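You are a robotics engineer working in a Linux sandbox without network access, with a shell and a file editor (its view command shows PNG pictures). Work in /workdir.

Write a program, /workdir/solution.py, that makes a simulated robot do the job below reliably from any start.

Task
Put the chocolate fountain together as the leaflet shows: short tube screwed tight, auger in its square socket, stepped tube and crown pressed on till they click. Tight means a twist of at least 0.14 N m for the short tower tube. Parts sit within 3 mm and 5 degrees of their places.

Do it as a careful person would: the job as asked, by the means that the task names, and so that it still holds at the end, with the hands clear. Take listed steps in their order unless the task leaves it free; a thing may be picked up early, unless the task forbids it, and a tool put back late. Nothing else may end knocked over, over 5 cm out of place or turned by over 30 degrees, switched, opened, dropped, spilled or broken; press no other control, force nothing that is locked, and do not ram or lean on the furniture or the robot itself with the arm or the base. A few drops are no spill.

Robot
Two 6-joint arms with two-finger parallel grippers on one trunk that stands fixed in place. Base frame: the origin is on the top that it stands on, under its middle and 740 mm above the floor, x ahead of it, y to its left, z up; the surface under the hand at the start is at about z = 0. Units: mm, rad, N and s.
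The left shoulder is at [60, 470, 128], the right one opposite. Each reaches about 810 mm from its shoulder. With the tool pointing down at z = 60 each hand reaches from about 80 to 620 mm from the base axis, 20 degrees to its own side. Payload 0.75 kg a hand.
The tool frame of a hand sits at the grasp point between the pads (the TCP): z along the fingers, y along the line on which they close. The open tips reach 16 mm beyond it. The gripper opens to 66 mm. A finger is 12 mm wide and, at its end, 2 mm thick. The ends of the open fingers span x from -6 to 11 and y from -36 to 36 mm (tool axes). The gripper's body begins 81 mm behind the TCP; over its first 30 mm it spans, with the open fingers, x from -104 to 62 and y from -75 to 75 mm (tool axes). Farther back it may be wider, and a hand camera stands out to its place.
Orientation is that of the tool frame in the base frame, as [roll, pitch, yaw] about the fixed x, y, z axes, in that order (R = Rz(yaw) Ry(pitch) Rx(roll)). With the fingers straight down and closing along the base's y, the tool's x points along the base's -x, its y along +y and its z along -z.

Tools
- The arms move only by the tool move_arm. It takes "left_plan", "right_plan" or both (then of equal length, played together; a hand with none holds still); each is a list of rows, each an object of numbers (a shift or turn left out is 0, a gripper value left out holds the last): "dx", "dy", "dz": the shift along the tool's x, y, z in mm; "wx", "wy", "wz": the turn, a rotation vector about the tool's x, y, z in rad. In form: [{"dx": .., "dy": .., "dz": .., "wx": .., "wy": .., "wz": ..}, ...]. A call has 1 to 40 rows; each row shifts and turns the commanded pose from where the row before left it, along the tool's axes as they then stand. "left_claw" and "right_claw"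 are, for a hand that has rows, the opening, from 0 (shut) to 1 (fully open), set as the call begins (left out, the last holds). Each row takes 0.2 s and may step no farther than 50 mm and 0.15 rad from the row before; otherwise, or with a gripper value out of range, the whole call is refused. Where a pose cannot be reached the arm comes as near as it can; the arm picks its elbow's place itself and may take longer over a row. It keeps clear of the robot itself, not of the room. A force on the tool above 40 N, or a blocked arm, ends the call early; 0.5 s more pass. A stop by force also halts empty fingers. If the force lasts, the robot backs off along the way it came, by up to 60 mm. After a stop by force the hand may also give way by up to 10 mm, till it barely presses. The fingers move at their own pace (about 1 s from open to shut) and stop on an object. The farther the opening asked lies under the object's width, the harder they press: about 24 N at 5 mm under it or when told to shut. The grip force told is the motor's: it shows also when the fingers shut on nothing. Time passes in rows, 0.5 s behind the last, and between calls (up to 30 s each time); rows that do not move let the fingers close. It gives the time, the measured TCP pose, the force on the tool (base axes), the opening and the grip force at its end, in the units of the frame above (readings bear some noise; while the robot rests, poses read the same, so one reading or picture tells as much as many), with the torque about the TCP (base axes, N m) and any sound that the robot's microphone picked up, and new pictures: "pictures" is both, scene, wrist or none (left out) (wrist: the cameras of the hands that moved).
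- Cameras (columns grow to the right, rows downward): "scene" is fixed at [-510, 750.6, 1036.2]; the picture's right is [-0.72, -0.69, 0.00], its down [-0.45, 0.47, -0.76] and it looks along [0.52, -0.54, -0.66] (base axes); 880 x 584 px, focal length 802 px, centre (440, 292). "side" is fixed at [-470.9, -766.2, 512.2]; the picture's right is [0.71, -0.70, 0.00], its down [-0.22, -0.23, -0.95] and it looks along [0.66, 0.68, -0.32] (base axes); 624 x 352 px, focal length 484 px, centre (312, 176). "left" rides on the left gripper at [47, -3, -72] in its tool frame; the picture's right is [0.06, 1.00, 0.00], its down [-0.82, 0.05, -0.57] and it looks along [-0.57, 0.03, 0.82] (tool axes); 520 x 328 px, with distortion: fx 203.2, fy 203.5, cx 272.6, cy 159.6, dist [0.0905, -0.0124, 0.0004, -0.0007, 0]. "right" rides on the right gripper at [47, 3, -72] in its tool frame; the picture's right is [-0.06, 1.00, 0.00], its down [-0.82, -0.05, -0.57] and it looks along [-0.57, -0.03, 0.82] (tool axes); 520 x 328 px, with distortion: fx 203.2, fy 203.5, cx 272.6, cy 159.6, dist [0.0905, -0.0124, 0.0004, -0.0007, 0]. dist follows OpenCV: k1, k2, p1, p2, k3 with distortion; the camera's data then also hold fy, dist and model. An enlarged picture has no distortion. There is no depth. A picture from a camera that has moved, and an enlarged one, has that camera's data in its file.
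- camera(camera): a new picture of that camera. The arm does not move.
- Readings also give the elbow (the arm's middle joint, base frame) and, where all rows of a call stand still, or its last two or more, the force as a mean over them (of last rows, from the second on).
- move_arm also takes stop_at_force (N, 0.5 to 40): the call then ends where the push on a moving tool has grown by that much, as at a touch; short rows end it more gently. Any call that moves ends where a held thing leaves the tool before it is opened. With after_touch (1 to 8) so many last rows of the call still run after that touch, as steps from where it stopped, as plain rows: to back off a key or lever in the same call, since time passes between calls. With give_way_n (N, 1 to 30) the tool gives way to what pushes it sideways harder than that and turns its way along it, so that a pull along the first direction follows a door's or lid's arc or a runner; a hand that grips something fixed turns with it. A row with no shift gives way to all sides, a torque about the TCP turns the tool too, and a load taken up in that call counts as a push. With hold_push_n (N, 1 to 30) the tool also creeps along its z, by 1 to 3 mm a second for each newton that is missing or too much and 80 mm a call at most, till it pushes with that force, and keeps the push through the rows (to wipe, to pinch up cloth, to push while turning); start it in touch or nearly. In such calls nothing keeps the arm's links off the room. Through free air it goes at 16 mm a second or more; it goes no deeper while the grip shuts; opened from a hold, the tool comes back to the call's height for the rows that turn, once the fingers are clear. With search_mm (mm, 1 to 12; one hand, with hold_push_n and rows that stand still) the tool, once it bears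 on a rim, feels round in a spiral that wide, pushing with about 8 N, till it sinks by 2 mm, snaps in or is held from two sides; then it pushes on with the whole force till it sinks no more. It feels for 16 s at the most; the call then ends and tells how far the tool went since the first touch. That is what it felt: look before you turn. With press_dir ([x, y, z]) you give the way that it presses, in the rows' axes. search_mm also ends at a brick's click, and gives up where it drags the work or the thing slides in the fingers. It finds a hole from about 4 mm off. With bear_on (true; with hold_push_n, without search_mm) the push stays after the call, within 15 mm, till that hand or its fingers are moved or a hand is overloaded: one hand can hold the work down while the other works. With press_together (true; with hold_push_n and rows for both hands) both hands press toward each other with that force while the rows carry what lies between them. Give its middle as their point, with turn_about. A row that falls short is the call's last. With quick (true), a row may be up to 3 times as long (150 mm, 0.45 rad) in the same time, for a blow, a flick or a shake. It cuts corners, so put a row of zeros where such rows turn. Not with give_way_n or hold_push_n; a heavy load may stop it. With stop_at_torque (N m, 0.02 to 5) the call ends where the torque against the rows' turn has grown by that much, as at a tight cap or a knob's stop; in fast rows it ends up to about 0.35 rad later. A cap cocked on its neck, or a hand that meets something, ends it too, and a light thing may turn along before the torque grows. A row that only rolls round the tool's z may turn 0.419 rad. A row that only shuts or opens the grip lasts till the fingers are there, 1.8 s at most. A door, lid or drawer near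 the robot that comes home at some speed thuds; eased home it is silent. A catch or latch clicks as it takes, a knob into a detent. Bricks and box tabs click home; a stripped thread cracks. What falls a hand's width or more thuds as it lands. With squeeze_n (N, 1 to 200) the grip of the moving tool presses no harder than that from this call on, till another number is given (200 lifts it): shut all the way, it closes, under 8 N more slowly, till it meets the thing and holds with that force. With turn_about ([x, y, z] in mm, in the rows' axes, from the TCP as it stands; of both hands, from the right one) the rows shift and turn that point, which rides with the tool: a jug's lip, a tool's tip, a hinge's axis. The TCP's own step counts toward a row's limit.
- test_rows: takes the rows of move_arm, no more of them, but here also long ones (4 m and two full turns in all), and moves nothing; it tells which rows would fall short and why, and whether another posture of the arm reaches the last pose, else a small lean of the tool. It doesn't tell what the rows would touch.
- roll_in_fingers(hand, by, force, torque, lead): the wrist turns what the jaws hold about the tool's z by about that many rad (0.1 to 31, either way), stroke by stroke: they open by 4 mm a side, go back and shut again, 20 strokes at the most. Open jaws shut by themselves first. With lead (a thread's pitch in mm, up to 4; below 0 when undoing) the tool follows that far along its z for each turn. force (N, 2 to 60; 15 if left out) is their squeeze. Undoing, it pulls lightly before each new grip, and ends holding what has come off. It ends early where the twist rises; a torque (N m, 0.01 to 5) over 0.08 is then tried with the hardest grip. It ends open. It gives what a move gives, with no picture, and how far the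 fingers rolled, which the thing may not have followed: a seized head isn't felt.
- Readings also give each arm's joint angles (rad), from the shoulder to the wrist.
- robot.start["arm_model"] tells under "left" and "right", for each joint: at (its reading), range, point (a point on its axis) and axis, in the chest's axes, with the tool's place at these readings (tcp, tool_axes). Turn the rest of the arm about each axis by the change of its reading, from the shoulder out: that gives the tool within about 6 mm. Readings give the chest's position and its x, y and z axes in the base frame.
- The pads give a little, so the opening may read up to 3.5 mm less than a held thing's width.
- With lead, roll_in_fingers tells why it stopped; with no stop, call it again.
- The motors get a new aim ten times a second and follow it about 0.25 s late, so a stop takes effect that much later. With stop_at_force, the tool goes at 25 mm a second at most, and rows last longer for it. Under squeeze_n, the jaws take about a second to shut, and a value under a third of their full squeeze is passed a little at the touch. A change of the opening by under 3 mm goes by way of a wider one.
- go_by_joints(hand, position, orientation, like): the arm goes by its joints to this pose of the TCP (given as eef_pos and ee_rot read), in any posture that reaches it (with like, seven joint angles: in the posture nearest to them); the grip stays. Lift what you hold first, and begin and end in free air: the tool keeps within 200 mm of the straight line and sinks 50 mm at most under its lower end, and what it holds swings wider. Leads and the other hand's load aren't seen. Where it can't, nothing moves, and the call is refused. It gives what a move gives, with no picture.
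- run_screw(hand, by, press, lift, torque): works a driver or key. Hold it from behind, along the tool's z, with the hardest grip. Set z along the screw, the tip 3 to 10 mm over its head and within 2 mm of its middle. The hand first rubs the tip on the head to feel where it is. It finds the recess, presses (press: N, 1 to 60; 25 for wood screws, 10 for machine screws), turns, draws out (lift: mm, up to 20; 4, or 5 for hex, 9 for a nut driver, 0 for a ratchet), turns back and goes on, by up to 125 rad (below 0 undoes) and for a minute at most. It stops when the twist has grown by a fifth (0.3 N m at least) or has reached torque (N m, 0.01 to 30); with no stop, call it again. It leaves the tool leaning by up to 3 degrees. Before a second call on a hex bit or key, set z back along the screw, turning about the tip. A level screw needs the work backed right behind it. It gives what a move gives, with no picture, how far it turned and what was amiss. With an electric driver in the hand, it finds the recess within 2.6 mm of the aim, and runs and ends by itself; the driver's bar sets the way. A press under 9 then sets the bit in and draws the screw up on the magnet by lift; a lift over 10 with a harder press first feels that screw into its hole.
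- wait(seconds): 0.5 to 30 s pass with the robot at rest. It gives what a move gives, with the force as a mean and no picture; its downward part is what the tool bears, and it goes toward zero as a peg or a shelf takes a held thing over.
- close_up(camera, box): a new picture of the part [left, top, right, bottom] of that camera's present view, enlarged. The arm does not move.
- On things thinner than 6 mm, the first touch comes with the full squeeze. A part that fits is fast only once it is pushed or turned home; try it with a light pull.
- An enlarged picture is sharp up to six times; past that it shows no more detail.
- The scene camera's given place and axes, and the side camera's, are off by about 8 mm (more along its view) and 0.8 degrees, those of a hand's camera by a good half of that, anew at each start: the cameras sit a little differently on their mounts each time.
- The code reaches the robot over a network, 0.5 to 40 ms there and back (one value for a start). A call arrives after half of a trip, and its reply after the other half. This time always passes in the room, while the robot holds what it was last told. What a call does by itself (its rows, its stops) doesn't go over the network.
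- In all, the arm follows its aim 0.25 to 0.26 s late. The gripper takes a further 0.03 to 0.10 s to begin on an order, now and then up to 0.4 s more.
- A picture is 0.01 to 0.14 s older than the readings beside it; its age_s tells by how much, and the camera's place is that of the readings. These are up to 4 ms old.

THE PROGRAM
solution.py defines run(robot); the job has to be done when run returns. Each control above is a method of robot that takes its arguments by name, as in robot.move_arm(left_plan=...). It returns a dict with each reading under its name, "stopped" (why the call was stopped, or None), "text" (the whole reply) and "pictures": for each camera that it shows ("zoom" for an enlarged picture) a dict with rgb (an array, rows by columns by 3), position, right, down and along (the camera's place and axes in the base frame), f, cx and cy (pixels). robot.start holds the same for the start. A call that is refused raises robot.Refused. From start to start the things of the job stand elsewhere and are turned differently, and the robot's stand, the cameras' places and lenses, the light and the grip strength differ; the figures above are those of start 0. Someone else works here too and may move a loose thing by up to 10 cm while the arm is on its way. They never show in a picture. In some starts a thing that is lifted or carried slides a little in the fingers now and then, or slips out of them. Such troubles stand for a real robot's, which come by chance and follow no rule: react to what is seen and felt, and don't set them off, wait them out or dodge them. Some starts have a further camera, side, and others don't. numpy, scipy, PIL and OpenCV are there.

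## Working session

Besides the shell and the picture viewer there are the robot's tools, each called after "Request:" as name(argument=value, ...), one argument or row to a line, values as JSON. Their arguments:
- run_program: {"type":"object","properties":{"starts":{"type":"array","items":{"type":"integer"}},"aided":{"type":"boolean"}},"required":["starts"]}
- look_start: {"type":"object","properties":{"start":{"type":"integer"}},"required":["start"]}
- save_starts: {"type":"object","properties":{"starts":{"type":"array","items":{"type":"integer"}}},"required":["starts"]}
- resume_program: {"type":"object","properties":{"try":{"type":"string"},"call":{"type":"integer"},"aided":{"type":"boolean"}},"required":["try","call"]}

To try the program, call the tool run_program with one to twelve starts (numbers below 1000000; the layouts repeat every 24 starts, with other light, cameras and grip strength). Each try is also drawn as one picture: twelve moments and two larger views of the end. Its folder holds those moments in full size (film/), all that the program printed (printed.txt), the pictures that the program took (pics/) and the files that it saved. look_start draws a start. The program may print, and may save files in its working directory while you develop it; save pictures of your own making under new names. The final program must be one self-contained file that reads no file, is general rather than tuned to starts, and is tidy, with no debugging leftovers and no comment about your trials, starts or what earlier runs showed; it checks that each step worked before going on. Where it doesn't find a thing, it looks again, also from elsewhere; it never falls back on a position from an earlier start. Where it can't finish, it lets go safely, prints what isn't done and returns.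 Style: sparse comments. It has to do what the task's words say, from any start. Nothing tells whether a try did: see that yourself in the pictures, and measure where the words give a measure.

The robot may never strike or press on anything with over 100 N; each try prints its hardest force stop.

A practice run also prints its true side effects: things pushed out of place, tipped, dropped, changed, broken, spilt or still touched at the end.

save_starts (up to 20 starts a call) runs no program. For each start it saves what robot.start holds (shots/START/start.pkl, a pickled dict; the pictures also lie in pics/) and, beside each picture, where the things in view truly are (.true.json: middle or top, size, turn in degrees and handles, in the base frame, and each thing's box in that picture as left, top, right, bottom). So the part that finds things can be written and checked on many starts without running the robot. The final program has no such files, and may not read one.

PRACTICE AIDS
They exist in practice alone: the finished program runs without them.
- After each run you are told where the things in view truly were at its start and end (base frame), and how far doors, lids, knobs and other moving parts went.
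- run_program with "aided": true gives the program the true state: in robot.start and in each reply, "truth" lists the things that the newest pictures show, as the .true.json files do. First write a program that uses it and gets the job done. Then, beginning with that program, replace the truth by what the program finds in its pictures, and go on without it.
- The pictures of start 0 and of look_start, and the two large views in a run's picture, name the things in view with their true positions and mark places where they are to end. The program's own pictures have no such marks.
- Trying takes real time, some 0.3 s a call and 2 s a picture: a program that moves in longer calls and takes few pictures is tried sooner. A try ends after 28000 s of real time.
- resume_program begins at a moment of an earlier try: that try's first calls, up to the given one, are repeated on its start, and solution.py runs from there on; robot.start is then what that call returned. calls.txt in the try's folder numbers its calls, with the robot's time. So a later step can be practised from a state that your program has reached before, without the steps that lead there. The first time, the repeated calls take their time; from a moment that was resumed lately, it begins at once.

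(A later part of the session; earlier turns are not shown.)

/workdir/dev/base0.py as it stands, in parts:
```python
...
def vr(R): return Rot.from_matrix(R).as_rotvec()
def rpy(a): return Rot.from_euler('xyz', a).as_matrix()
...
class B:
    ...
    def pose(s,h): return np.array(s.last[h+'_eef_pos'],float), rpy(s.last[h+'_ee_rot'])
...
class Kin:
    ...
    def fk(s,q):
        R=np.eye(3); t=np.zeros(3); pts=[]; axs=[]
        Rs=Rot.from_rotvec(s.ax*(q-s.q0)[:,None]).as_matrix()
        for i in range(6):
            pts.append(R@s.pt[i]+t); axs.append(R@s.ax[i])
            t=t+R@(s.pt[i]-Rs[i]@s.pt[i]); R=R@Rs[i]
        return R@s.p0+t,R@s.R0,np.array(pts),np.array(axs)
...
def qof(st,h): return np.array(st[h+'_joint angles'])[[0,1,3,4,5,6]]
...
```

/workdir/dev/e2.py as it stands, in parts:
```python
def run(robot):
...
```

```bash
cd /workdir/dev; cat > fr2.py <<'EOF'
exec(open('base0.py').read())
np.set_printoptions(precision=1, suppress=True, linewidth=170, sign=' ', floatmode='fixed')
for run,h in(('003_start9','right'),('004_start9','right')):
  L=pickle.load(open(f'../runs/{run}/log.pkl','rb')); st=L['start']; K=Kin(st,h); qp=qof(st,h)
  for e in [e for e in L['log'] if e['name']=='move_arm' and h+'_plan' in e['args']][:(32 if run[2]=='3' else 45)]:
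    pc,Rc=e['cmd'][h]; q=qof(e['state'],h); p,R,pts,axs=K.fk(q); J=np.vstack([np.cross(axs,p-pts).T,axs.T])
    E=np.linalg.solve(J,np.r_[pc-e['state'][h+'_eef_pos'],vr(Rc@rpy(e['state'][h+'_ee_rot']).T)])
    T=J.T@np.r_[np.array(e['state'][h+'_ft_force'])/1000,e['state'][h+'_wrist_torque']]
    f=lambda v,w=6:''.join(f'{a:{w}.0f}' for a in v)
    print(f((q-qp)*1000),'|E',f(E*1000,4),'|T',f(T*10,4)); qp=q
EOF
python3 fr2.py
```

```text
     0     0     0     0     0    -2 |E    1   0  -0  -1  -2   0 |T    3  -0   5   1   3   1
     0     7   -69     0    65     2 |E    1  10 -18  -1   6   1 |T    2   6  26   0  13   1
     0     0    60     0   -61    -2 |E    2  -7   9  -1  -3   1 |T   -2  -4 -27  -2 -15   0
   -33    44   -44     0     1   -30 |E   -1   6 -11  -2   3  -3 |T    1   8  30   1  15   2
    28   -39    46     0    -5    25 |E    7 -12   6  -2   1   7 |T   -2  -4 -30  -3 -17  -1
    49    25   -30     2     4    47 |E    5   5 -10  -2   2   7 |T   -0   5  30  -1  17  -1
   -39   -25    26     0     0   -33 |E   -4 -12  10  -2  -3  -8 |T   -0  -0 -27   0 -18   2
    -1     0     2     0     0    -2 |E   -6  -9   5  -2  -2  -8 |T    2   1 -19   1 -13   1
    -4     0     0     0     0    -3 |E   -4  -6   2  -2  -1  -6 |T    2  -1 -17   2 -10   1
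    -3     0     0     0    -2    -4 |E   -2  -3  -2  -2  -1  -5 |T    2  -2  -7   1  -4   1
    -2     0     0     0     0    -3 |E   -1   1  -5  -2  -1  -4 |T    2   5  10   1   3   2
    -2     0     0     0     0    -2 |E   -1   3  -8  -1  -1  -3 |T    1   4  21   1  11   2
    -1     0    -2     0     0    -2 |E   -1   5  -7  -3  -1  -4 |T    2   8  29   1  14   1
    -2     0    -2     0     0     0 |E   -2   7 -10  -3   0  -5 |T    4   5  26   2  15   1
     0     2     0     0     0    -2 |E   -3   9 -12  -3  -0  -5 |T    4   8  27   2  14   1
     0     0     0     0     0     0 |E   -1   6  -8  -2  -1  -3 |T    1   5  28   1  16   1
     0     0     0     0     0     0 |E    1   3  -5  -2  -1  -1 |T    1   4  15   0   8   1
     0     0    -1     0     0     0 |E    3  -0  -1  -2  -2   1 |T   -1   1   1  -1   1   0
     0     0     0     0     0     0 |E    5  -3   2  -2  -2   2 |T   -1   4   0  -1  -2   0
     0     0     0     0     0     0 |E    6  -6   5  -2  -2   4 |T    0  -2 -15   0  -8   0
     0     0     1     0     0     0 |E    9  -8   6  -3  -2   6 |T   -2  -1 -29  -2 -18  -1
     2     0     2     0     0     2 |E    7 -10   6  -3  -1   7 |T   -3  -3 -27  -3 -15  -1
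     1    -3     4     0     0     2 |E    7 -10   5  -3  -1   7 |T   -3  -0 -30  -3 -19  -1
     2     0     1     0     0     2 |E    8  -7   2  -3  -0   8 |T   -5   1 -26  -4 -18  -1
     4     0     0     0     0     3 |E    8  -5   0  -3  -0   8 |T   -3   4 -13  -3 -11  -1
     1     0     0     0     0     2 |E    7  -3  -2  -3  -0   7 |T   -6   0  -3  -4  -2  -1
     2     0     0     0     0     0 |E    9  -1  -4  -3  -0   9 |T   -2   7  15  -3   5  -1
     3     0     0     0     0     3 |E    8  -0  -5  -3  -0   8 |T   -2   5  12  -2   4  -1
     6     0    -1     0     0     5 |E    6   2  -7  -3  -1   7 |T   -4   6  22  -3  11  -1
     0     0     0     0     0     2 |E    7   4  -9  -3  -1   6 |T   -2   9  28  -2  13  -1
     3     1    -4     0     0     2 |E    7   6 -10  -2   2   9 |T   -4   5  29  -4  16  -1
     0     0     0     0     0     0 |E    5   4  -7  -3   1   6 |T   -3   3   9  -2   4  -1
     0    -2     6     0   -17     0 |E    1 -10   4   1  -1   5 |T   -3  -3 -32  -1 -19  -0
  -656  -188    49    14   134  -649 |E    8  -5  -1 -13   6   2 |T    2  -2 -27   1 -16   2
   796   138   -76   -17  -675 -2788 |E    4   8 -11   4  -5 -10 |T   -3   4  21  -0  15   1
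   304   -11  -248    -9   345    -7 |E   -7  -9  -4  13  -5  -4 |T   -2  17  23  -0   9  -0
  -102  -310   731  -442  -638   608 |E   -5  -1  -1  -1  -2   3 |T    8  -4 -30  -2 -17  -1
  -480   -30   194  1023    20    83 |E   -5  -3   5   7   3   6 |T   -3  -4 -26   2 -14  -2
  -167   293  -775  -288   597   379 |E    7   9 -17 -10   2  15 |T    6  11  34  -2  19  -1
   443   662  -672  -311   554   288 |E   -1   2  -5   5   0   3 |T    3  17  38   3  30  -2
  -389  -561   410    33  -173   230 |E    2  -9   7  -3  -4   7 |T    0  -1 -28  -0 -21  -1
   344   386  -469    -5    68    11 |E   -0   8 -11  -1   0  -2 |T    0  17  37   0  32  -1
   246    17    43    -7    16     2 |E   -2  -7  14   7  -5  -5 |T    1  -6 -10   1  -7   0
  -386  -705   834     7  -294    -2 |E   -4  -2   1   2   2  -1 |T    3  -2 -25   2 -15   1
   529   192   107   121  -192   649 |E   -0   4   4  11  -1   4 |T   -2 -12 -16  -2  -3  -1
  -332   383  -470  -121   196   541 |E   -4   5  -7   1  -2   7 |T    1   9  34   1  23  -1
    39  -133   283     2   -47     9 |E    2 -13   9   1  -1   0 |T   -5  -5 -32  -2 -19  -0
   480    10  -119    -9   -18     2 |E   -0  -4  -9   9  -1  -3 |T   -4  11  26  -2  13   0
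   -95    74  -258     0   430     1 |E  -12   1 -11   9   3  -3 |T    5  10  31   4  16  -0
    35  -210   325    -7  -575     2 |E   -4 -15   8  15 -10  -6 |T   -2  -1 -29  -2 -20  -0
   -80   -82   103     6   262     2 |E  -12  -7   2   9   7  -6 |T    4  -3 -29   3 -19   1
  -110   -10  -234     0   215     2 |E  -13  -4 -13  10   4  -8 |T    3  18  19   1   1   2
   148   -67   293    -4  -360     0 |E   -9  -9   4  15  -3  -9 |T   -2  -3 -27  -1 -16  -0
  -380  -277   452    11  -171    -4 |E   -7  -2   2   5   2  -8 |T   -1  -3 -26  -1 -14  -1
   400   105  -284    -9  -108    -2 |E   -2   8 -16  12   1  -5 |T   -5  11  31  -3  15  -0
    42  -175   171    -4   -57    11 |E   -6  -2  -0  16  -1 -15 |T   -1  -4 -27  -1 -14   1
   -39  -120   117   -75   -13   120 |E  -19   1  -3  16   3  -9 |T    0  -6 -24  -1 -10  -1
  -380     0    14    63   417    32 |E   -7   9  -1   4   6  -3 |T    2  -7 -11   3  -1   1
   141   799  -864   281  -240   532 |E    1   5 -13  15  -2   1 |T    3  12  37  -5  27  -1
   246   -45    -6  -265    -6   501 |E   -5 -14  -1  13   3  -0 |T   -2  -6 -37  -1 -28  -1
  -119  -318   386     2  -185     9 |E  -12 -11   6  12  -3 -10 |T    4  -7 -33   1 -20   0
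    55  -126   215     3   157     0 |E   -2  -4   1   7   2 -10 |T   -0  -5 -28   1 -17   1
   153   168  -138  -136   119   481 |E   -1   6 -15   7   1  -2 |T   -4  10  32   0  16  -1
  -347   115   -65   206  -377   981 |E   -6   3 -10   6  -9   5 |T    3  10  35  -2  22  -2
  -993  -162     4   -53   738 -2667 |E    5  -6  -5 -11  -0  -4 |T    2   7  -5   3  -9   1
  1075  -133   328   -15   137     6 |E    5  -2   2   3   8  -8 |T   -2   1 -18  -1 -10   1
   -45  -747   269    22  -138   -54 |E   -6  11  -1  -4   4  -4 |T    2   0 -14   3  -3  -2
  -589   902  -274   -12  -613    35 |E    2  10 -17  -4   3   9 |T    2  10  35   0  19  -1
   -29   165  -150    -2   599     3 |E    1   4  -8  -3  -0   7 |T    3   2  26   3  10  -1
    -2  -784   521     2  -362     7 |E    1   5  -0  -5   4  -2 |T    4  -3 -23   6  -9   1
   382   921  -684    -8   383    -2 |E    0   6  -9   3   1   0 |T    1   4  27   1  12  -1
     4  -766   622     0  -472     7 |E   -3   2   2   3   2  -6 |T    3  -3 -19   4  -8   2
  -801   433  -625    15   465   -17 |E   10   4 -13 -13   4  12 |T    2   5  26   1  11  -1
```

```bash
cd /workdir/dev; python3 - <<'EOF'
import pickle,numpy as np
L=pickle.load(open('../runs/004_start0/log.pkl','rb'))
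for h in ('left','right'):
    Q=np.array([e['state'][h+'_joint angles'] for e in L['log'] if e['name']=='move_arm' and h+'_plan' in e['args']])
    z=np.exp(2j*np.pi*Q/(2*np.pi/4096)).mean(0); print(abs(z).round(2),np.angle(z).round(2))
EOF
cat > a_geom.py <<'EOF'
"""Assembles the chocolate fountain with two arms.

Every part is recognised and measured by fitting its ring edges to the pictures. All those measurements go into
one least-squares model of the parts, the cameras and the arms' joint errors, which the motions are aimed by.
"""
import cv2
import numpy as np
from scipy.linalg import cho_factor, cho_solve
from scipy.ndimage import maximum_filter
from scipy.spatial.transform import Rotation

UP = np.array([0., 0., 1.])
EYE = np.eye(3)
DOWN = np.diag([-1., 1., -1.])
DEG = np.pi / 180
HANDS = ('left', 'right')
RNG = np.random.default_rng(0)


class Trouble(Exception):
    """A step did not work."""


def turn(v):
    return cv2.Rodrigues(np.asarray(v, float))[0]


def rotvec(R):
    return Rotation.from_matrix(R).as_rotvec()


def norm(v):
    return np.linalg.norm(v, axis=-1)


def unit(v):
    return v / (norm(v)[..., None] + 1e-12)


def skew(v):
    return np.array([[0, -v[2], v[1]], [v[2], 0, -v[0]], [-v[1], v[0], 0.]])


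def swing(a, b):
    """The shortest turn that takes direction a to direction b."""
    c = np.cross(a, b)
    return unit(c) * np.arctan2(norm(c), a @ b)


def heading(az):
    return np.array([np.cos(az), np.sin(az), 0.])


def attitude(az, pitch, roll=0.):
    """Tool axes, leaning by pitch from straight down toward the heading az."""
    return turn(UP * az) @ turn([0, -pitch, 0]) @ DOWN @ turn(UP * roll)


def wrap(a, period=2 * np.pi):
    return (a + period / 2) % period - period / 2


def spread(mm, rad):
    return np.diag([mm ** 2] * 3 + [rad ** 2] * 3)

EOF
cat > b_vision.py <<'EOF'

# ---------------------------------------------------------------- pictures and edge fitting

class Picture:
    def __init__(self, data, camera, stop=None):
        self.rgb, self.camera, self.stop = data['rgb'], camera, stop
        self.f = np.array([data['f'], data.get('fy', data['f'])])
        self.c = np.array([data['cx'], data['cy']]) - 0.5
        self.dist = data.get('dist')
        self.h, self.w = self.rgb.shape[:2]
        self.smooth = cv2.GaussianBlur(self.rgb.astype(np.float32), (0, 0), 0.6)
        self.mask = np.zeros((self.h, self.w), bool)
        self.fields = {}

    def pixel(self, P):
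        z = np.maximum(P[..., 2], 1.)
        x, y = P[..., 0] / z, P[..., 1] / z
        if self.dist is not None:
            k1, k2, p1, p2, k3 = self.dist
            r2 = np.minimum(x * x + y * y, 4)
            k = 1 + r2 * (k1 + r2 * (k2 + r2 * k3))
            x, y = x * k + 2 * p1 * x * y + p2 * (r2 + 2 * x * x), y * k + p1 * (r2 + 2 * y * y) + 2 * p2 * x * y
        return np.stack([x, y], -1) * self.f + self.c

    def shows(self, uv):
        ok = (uv[..., 0] > 3) & (uv[..., 0] < self.w - 4) & (uv[..., 1] > 3) & (uv[..., 1] < self.h - 4)
        at = np.round(uv[ok]).astype(int)
        ok[ok] = ~self.mask[at[:, 1], at[:, 0]]
        return ok

    def field(self, blur):
        """Edge direction as a doubled angle, with a strength that saturates."""
        if blur not in self.fields:
            self.fields[blur] = edge_field(self.rgb, blur, self.mask)
        return self.fields[blur]

    def crossings(self, uv, n, reach, most):
        """Offsets and strengths of the edges that cross the normals n at uv."""
        off = np.arange(-reach - 1, reach + 1.01, 0.5)
        along, line = np.stack([-n[:, 1], n[:, 0]], 1), 0
        for a in (-1.5, 0, 1.5):
            at = ((uv + a * along)[:, None] + n[:, None] * off[None, :, None]).astype(np.float32)
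            line = line + cv2.remap(self.smooth, at[..., 0], at[..., 1], cv2.INTER_CUBIC,
                                    borderMode=cv2.BORDER_REPLICATE) / 3
        g = np.sqrt(((line[:, 2:] - line[:, :-2]) ** 2).mean(2))
        lo, m, hi = g[:, :-2], g[:, 1:-1], g[:, 2:]
        w = np.where((m > lo) & (m >= hi), m * m / (m * m + 16) * (0.6 + 0.4 * m / (m + 20)), 0)
        off = off[2:-2] + 0.5 * np.clip(0.5 * (lo - hi) / np.minimum(lo - 2 * m + hi, -1e-6), -.5, .5)
        best = np.argsort(-w, 1)[:, :most]
        return np.take_along_axis(off, best, 1), np.take_along_axis(w, best, 1)


def edge_field(rgb, blur, mask):
    im = cv2.GaussianBlur(rgb.astype(np.float32), (0, 0), blur)
    gx, gy = cv2.Sobel(im, -1, 1, 0) / 8, cv2.Sobel(im, -1, 0, 1) / 8
    xx, yy, xy = (gx * gx).sum(2), (gy * gy).sum(2), (gx * gy).sum(2)
    m = np.sqrt(xx + yy)
    w = np.where(mask, 0, 1 / (m + 12 / blur) / (m + 1e-3)).astype(np.float32)
    return (xx - yy) * w, 2 * xy * w


class Turned:
    """A solid of revolution: its section as (radius, height), the corners that show as rings, the faces that
    show as outlines."""
    round = True

    def __init__(self, section, rings, sides=()):
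        self.section, self.rings, self.sides = np.array(section, float), rings, sides
        self.radius, self.height = self.section.max(0)

    def hides(self, P, eye):
        a, b = self.section, np.roll(self.section, -1, 0)
        far = norm(eye - P)[:, None]
        D = (eye - P) / far
        dr, dz = (b - a).T
        flat = abs(dz) < 1e-3
        dz = np.where(flat, 1e-3, dz)
        r0, r1 = a[:, 0] + dr / dz * (P[:, 2:] - a[:, 1]), dr / dz * D[:, 2:]
        A = (D[:, :2] ** 2).sum(1)[:, None] - r1 ** 2
        B = (P[:, :2] * D[:, :2]).sum(1)[:, None] - r0 * r1
        disc = B * B - A * ((P[:, :2] ** 2).sum(1)[:, None] - r0 ** 2)
        t = (a[:, 1] - P[:, 2:]) / np.where(abs(D[:, 2:]) < 1e-9, 1e-9, D[:, 2:])
        r = np.hypot(P[:, :1] + t * D[:, :1], P[:, 1:2] + t * D[:, 1:2])
        hit = flat & (t > 0.7) & (t < far) & ((r - a[:, 0]) * (r - b[:, 0]) < 0)
        for sign in (-1, 1):
            t = (sign * np.sqrt(np.maximum(disc, 0)) - B) / np.where(abs(A) < 1e-9, 1e-9, A)
            u = (P[:, 2:] + t * D[:, 2:] - a[:, 1]) / dz
            hit |= ~flat & (disc > 0) & (t > 0.7) & (t < far) & (u >= 0) & (u <= 1)
        return hit.any(1)

    def edges(self, eye, gap):
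        """Visible edge points and their tangents."""
        P, T = [np.zeros((0, 3))], [np.zeros((0, 3))]
        for i in self.rings:
            r, z = self.section[i]
            n = int(np.clip(2 * np.pi * r / gap, 16, 200))
            a = (np.arange(n) + 0.37 * i) * 2 * np.pi / n
            P.append(np.stack([r * np.cos(a), r * np.sin(a), z + 0 * a], 1))
            T.append(np.stack([-np.sin(a), np.cos(a), 0 * a], 1))
        for i in self.sides:
            a, b = self.section[i], self.section[i + 1]
            dr, dz = unit(b - a)
            c = (dz * a[0] + dr * (eye[2] - a[1])) / (dz * max(np.hypot(*eye[:2]), 1e-6))
            if abs(c) < 0.97:
                n = int(np.clip(norm(b - a) / gap, 1, 40))
                r, z = (a + np.outer((np.arange(n) + 0.5) / n, b - a)).T
                for sign in (-1, 1):
                    out = heading(np.arctan2(eye[1], eye[0]) + sign * np.arccos(c))
                    P.append(np.outer(r + 0.02, out) + np.outer(z, UP))
                    T.append(np.tile(dr * out + dz * UP, (n, 1)))
        P, T = np.vstack(P), np.vstack(T)
        seen = ~self.hides(P, eye)
        return P[seen], T[seen]


class Stack:
    """Shapes on one axis, each with the height of its foot."""

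    def __init__(self, layers):
        self.layers = layers
        self.round = all(s.round for s, _ in layers)
        self.radius = max(s.radius for s, _ in layers)
        self.height = max(s.height + z for s, z in layers)

    def hides(self, P, eye):
        return np.any([s.hides(P - z * UP, eye - z * UP) for s, z in self.layers], 0)

    def edges(self, eye, gap):
        found = [s.edges(eye - z * UP, gap) for s, z in self.layers]
        P = np.vstack([p + z * UP for (p, _), (_, z) in zip(found, self.layers)])
        seen = ~self.hides(P, eye)
        return P[seen], np.vstack([t for _, t in found])[seen]


def trace(pic, shape, t, R, screens, gap):
    """The shape's visible edges at the pose (t, R) in camera axes: pixels, normals and the normals' Jacobian."""
    depth = max((t + R[:, 2] * shape.height / 2)[2], 50.)
    P, T = shape.edges(-R.T @ t, gap * depth / pic.f[0])
    Q = P @ R.T
    seen = pic.shows(pic.pixel(Q + t)) & ((Q + t)[:, 2] > 10)
    for other, t2, R2 in screens:
        if seen.any():
            seen[seen] = ~other.hides((Q[seen] + t - t2) @ R2, -R2.T @ t2)
    Q, T = Q[seen], T[seen] @ R.T
    uv = pic.pixel(Q + t)
    D = np.stack([(pic.pixel(Q + t + 0.01 * e) - uv) / 0.01 for e in EYE], 2)
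    d = unit((D * T[:, None]).sum(2))
    n = np.stack([d[:, 1], -d[:, 0]], 1)
    G = (D * n[..., None]).sum(1)
    return uv, n, np.c_[G, np.cross(Q, G)]


def best_shifts(pic, uv, n, reach):
    corner = np.floor(uv.min(0)).astype(int)
    at, score = np.round(uv - corner).astype(int), 0
    for field, value in zip(pic.field(2.0), (n[:, 0] ** 2 - n[:, 1] ** 2, 2 * n[:, 0] * n[:, 1])):
        stencil = np.zeros(at.max(0)[::-1] + 1, np.float32)
        np.add.at(stencil, (at[:, 1], at[:, 0]), value / len(uv))
        window = np.pad(field, reach + 1)[corner[1] + 1:, corner[0] + 1:]
        window = window[:stencil.shape[0] + 2 * reach, :stencil.shape[1] + 2 * reach]
        score = score + cv2.matchTemplate(window, stencil, cv2.TM_CCORR)
    i, j = np.nonzero((score == maximum_filter(score, 9)) & (score >= score.max() - 0.3 * abs(score.max())))
    return [np.array([j[k], i[k]]) - reach for k in np.argsort(-score[i, j])[:3]]


def anneal(J, off, w, starts, stiffness, mean, widths):
    """From many starts at once, the pose step that lays the most model edges on picture edges."""
    X, J, off, w = (a.astype(np.float32) for a in (starts, J, off, w))
    JJ = (J[:, :, None] * J[:, None]).reshape(len(J), -1)
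    for k, width in enumerate(widths):
        e = off - (X @ J.T)[..., None]
        p = w * np.exp(-0.5 * (e / width) ** 2)
        pull, hold = (p * p * e).sum(2) / ((p * p).sum(2) + 1e-12), 0.5 * p.max(2)
        score = hold.sum(1) - 0.5 * (((X - mean) @ stiffness) * (X - mean)).sum(1)
        H = (hold @ JJ).reshape(-1, 6, 6) / width ** 2 + stiffness
        g = (hold * pull) @ J / width ** 2 + (mean - X) @ stiffness
        X = (X + np.linalg.solve(H, g[..., None])[..., 0]).astype(np.float32)
        if k % 4 == 3 and len(X) > 8:
            keep = np.argsort(-score)[:len(X) // 2]
            X, score = X[keep], score[keep]
    return X[score.argmax()].astype(float), score.max()


class Fit:
    def __init__(self, t, R, score, uv, J, support):
        self.t, self.R, self.score, self.uv, self.support = t, R, score, uv, support
        self.quality = support.mean()
        self.info = J.T @ (J * support[:, None])


def fit_shape(pic, shape, t0, R0, cov, screens=()):
    """The pose in camera axes at which the shape best matches the picture, near (t0, R0) with covariance cov."""
    uv, n, J = trace(pic, shape, t0, R0, screens, 4)
    if len(uv) < 20:
        return None
    stiffness, guesses, best = np.linalg.inv(cov), [(np.zeros(6), cov)], None
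    doubt = np.sqrt(((J @ cov) * J).sum(1).max())
    if doubt > 3:
        slide = np.linalg.pinv(n, rcond=1e-2) @ J
        gain = cov @ slide.T @ np.linalg.inv(slide @ cov @ slide.T + 2 * np.eye(2))
        guesses = [(gain @ d, cov - gain @ slide @ cov) for d in best_shifts(pic, uv, n, int(min(3 * doubt, 150)))]
    rounds = ((7, 96, np.repeat([2.5, 1.6, 1.1, .8], 4)), (5, 48, np.repeat([1.2, .9, .7], 4)),
              (4, 1, np.repeat([.7, .6], 3)))
    for x, C in guesses:
        for k, (gap, tries, widths) in enumerate(rounds):
            uv, n, J = trace(pic, shape, t0 + x[:3], turn(x[3:]) @ R0, screens, gap)
            if len(uv) < 12:
                break
            reach = (int(np.clip(2.5 * np.sqrt(abs((J @ C) * J).sum(1).max()), 5, 20)), 7, 3)[k]
            off, w = pic.crossings(uv, n, reach, gap)
            if k:
                C = np.linalg.inv(stiffness + J.T @ J / len(J) / 2)
            starts = RNG.multivariate_normal(np.zeros(6), C, tries, method='eigh', check_valid='ignore')
            starts[0] = 0
            step, score = anneal(J, off, w, starts, stiffness, -x, widths)
            x = x + step
        else:
            if best is None or score > best.score:
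                support = (w * np.exp(-0.5 * ((off - (J @ step)[:, None]) / 0.6) ** 2)).max(1)
                best = Fit(t0 + x[:3], turn(x[3:]) @ R0, score, uv + n * (J @ step)[:, None], J, support)
    return best

EOF
cat > d_model.py <<'EOF'

# ---------------------------------------------------------------- the arms' geometry and the model of the scene

class Chain:
    """An arm's kinematics in the base frame."""
    JOINTS = [0, 1, 3, 4, 5, 6]

    def __init__(self, start, hand):
        m = start['arm_model'][hand]
        axes, chest = np.array(start['chest axes']).T, np.array(start['chest position'])
        self.q0, self.limits = np.array(m['at'])[self.JOINTS], np.array(m['range'])[self.JOINTS]
        self.points = np.array(m['point'])[self.JOINTS] @ axes.T + chest
        self.axes = unit(np.array(m['axis'])[self.JOINTS] @ axes.T)
        self.p0 = axes @ m['tcp'] + chest
        self.R0 = Rotation.from_matrix(axes @ np.array(m['tool_axes']).T).as_matrix()
        self.shoulder = self.points[1]

    def forward(self, q):
        """Tool place and axes, the joints' places, and the Jacobian."""
        R, t, points, axes = EYE, np.zeros(3), np.zeros((6, 3)), np.zeros((6, 3))
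        for i in range(6):
            points[i], axes[i] = R @ self.points[i] + t, R @ self.axes[i]
            R = R @ turn(self.axes[i] * (q[i] - self.q0[i]))
            t = points[i] - R @ self.points[i]
        p = R @ self.p0 + t
        return p, R @ self.R0, points, np.vstack([np.cross(axes, p - points).T, axes.T])

    def inverse(self, p, R, q):
        scale = np.array([.005] * 3 + [1.] * 3)
        for _ in range(30):
            p1, R1, _, J = self.forward(q)
            e, J = np.r_[p - p1, cv2.Rodrigues(R @ R1.T)[0][:, 0]] * scale, J * scale[:, None]
            if abs(e).max() < 3e-5:
                return q
            step = np.linalg.solve(J.T @ J + 1e-4 * np.eye(6), J.T @ e)
            q = q + step * min(1, 0.5 / abs(step).max())
        return None

    def allows(self, q, margin=0.06):
        return q is not None and (q > self.limits[:, 0] + margin).all() and (q < self.limits[:, 1] - margin).all()

    def bearing(self, p):
        return np.arctan2(*(p - self.shoulder)[1::-1])

    def guess(self, p, R):
        """A posture with the elbow up and the wrist bent down, near the pose."""
        side, az = np.sign(self.axes[0, 2]), self.bearing(p - 200 * R[:, 2])
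        across = np.cross(UP, heading(az))
        return np.array([side * az, 0, 1.3, 0, 1.1, side * np.arctan2(R[:, 0] @ across, R[:, 1] @ across)])

    def angles(self, reply, hand):
        """The joint readings, with their rounding refined by the tool's position reading."""
        q = np.array(reply[hand + '_joint angles'])[self.JOINTS]
        p, _, _, J = self.forward(q)
        return q + J[:3].T @ np.linalg.solve(J[:3] @ J[:3].T + 300 ** 2 * EYE, reply[hand + '_eef_pos'] - p)


class Frame:
    """A pose, with its Jacobian (speed of the origin, turn rate) over the model's unknowns at index."""

    def __init__(self, p, R, index=(), J=np.zeros((6, 0))):
        self.p, self.R, self.index, self.J = p, R, np.array(index, int), J

    def child(self, p, R, index):
        at = self.R @ p
        J = np.hstack([self.J, np.kron(np.eye(2), self.R)])
        J[:3, :-6] -= skew(at) @ self.J[3:]
        return Frame(self.p + at, self.R @ R, np.r_[self.index, index], J)


class Stop:
    """An arm's reading at rest; its own unknowns take up the encoders' steps."""

    def __init__(self, hand, q, index=None):
        self.hand, self.q, self.index = hand, q, index


class Body:
    """Something rigid on the table, or in the given hand."""

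    def __init__(self, shape, p, R, index, hand=None):
        self.shape, self.p, self.R, self.index, self.hand = shape, p, R, index, hand


class Model:
    def __init__(self, start):
        self.x, self.sigma, self.sightings, self.factor = np.zeros(0), np.zeros(0), [], None
        self.chains = {h: Chain(start, h) for h in HANDS}
        self.errors = {h: self.unknowns([1 * DEG, .5 * DEG, .5 * DEG] + [3 * DEG] * 3 + [8, 8, 3]) for h in HANDS}
        self.cameras = {}
        for name, d in start['pictures'].items():
            p = np.array(d['position'], float)
            R = Rotation.from_matrix(np.array([d['right'], d['down'], d['along']]).T).as_matrix()
            if name in HANDS:
                tool = Rotation.from_euler('xyz', start[name + '_ee_rot']).as_matrix()
                self.cameras[name] = Body(None, tool.T @ (p - start[name + '_eef_pos']), tool.T @ R,
                                          self.unknowns([4, 4, 5] + [.5 * DEG] * 3), name)
            else:
                self.cameras[name] = Body(None, p, R, self.unknowns([10] * 3 + [.8 * DEG] * 3))

    def unknowns(self, sigma):
        self.x, self.sigma, self.factor = np.r_[self.x, np.zeros(len(sigma))], np.r_[self.sigma, sigma], None
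        return np.arange(len(self.x) - len(sigma), len(self.x))

    def body(self, shape, p, R, sigma, hand=None):
        return Body(shape, np.array(p, float), R, self.unknowns(sigma), hand)

    def tool(self, stop):
        index = self.errors[stop.hand]
        q = stop.q + self.x[index[:6]] + (0 if stop.index is None else self.x[stop.index])
        p, R, _, J = self.chains[stop.hand].forward(q)
        frame = Frame(p + self.x[index[6:]], R, index, np.hstack([J, np.eye(6)[:, :3]]))
        if stop.index is not None:
            frame.index, frame.J = np.r_[index, stop.index], np.hstack([frame.J, J])
        return frame

    def local(self, body):
        return body.p + self.x[body.index[:3]], turn(self.x[body.index[3:]]) @ body.R

    def frame(self, body, stops=None):
        parent = self.tool(stops[body.hand]) if body.hand else Frame(np.zeros(3), EYE)
        return parent.child(*self.local(body), body.index)

    def relative(self, camera, body, stops):
        """The body as the camera has it."""
        c, b = self.frame(self.cameras[camera], stops), self.frame(body, stops)
        J = np.hstack([b.J, -c.J])
        J[:3, len(b.index):] += skew(b.p - c.p) @ c.J[3:]
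        index, back = np.unique(np.r_[b.index, c.index], return_inverse=True)
        J = np.kron(np.eye(2), c.R.T) @ J @ np.eye(len(index))[back]
        return Frame(c.R.T @ (b.p - c.p), c.R.T @ b.R, index, J)

    def covariance(self, frame):
        if self.factor is None:
            self.solve(1)
        J = np.zeros((6, len(self.x)))
        J[:, frame.index] = frame.J * self.sigma[frame.index]
        return J @ cho_solve(self.factor, J.T, check_finite=False)

    def misfit(self, sighting):
        camera, body, stops, t, R, weight = sighting
        f = self.relative(camera, body, stops)
        twist = swing(f.R[:, 2], R[:, 2]) if body.shape.round else cv2.Rodrigues(R @ f.R.T)[0][:, 0]
        return np.r_[t - f.p, twist], f

    def add(self, camera, body, stops, fit):
        info = fit.info / (0.3 ** 2 + 0.002 * fit.support.sum())
        ray = np.r_[fit.t * 0.0012, 0, 0, 0]
        weight = info @ np.linalg.inv(np.eye(6) + (spread(0.08, 0.08 * DEG) + np.outer(ray, ray)) @ info)
        self.sightings.append((camera, body, dict(stops), fit.t, fit.R, (weight + weight.T) / 2))
        self.solve()

    def forget(self, body):
        self.sightings = [s for s in self.sightings if s[1] is not body]
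        self.solve()

    def solve(self, rounds=3):
        for k in range(rounds):
            H, g = np.eye(len(self.x)), -self.x / self.sigma
            for s in self.sightings:
                e, f = self.misfit(s)
                fresh = k == 0 and rounds > 1 and s is self.sightings[-1]
                W = s[-1] / (1 if fresh else 1 + e @ s[-1] @ e / 20)
                J = f.J * self.sigma[f.index]
                H[np.ix_(f.index, f.index)] += J.T @ W @ J
                g[f.index] += J.T @ W @ e
            self.factor = cho_factor(H, check_finite=False)
            self.x = self.x + self.sigma * cho_solve(self.factor, g, check_finite=False)

EOF
```

```text
[0.29 0.2  1.   0.03 0.17 0.13 0.24] [-2.09 -3.    0.   -2.16 -2.84  2.07  1.72]
[0.11 0.18 1.   0.09 0.14 0.14 0.08] [-2.02 -0.95  0.    0.21 -0.01  2.38  1.6 ]
```

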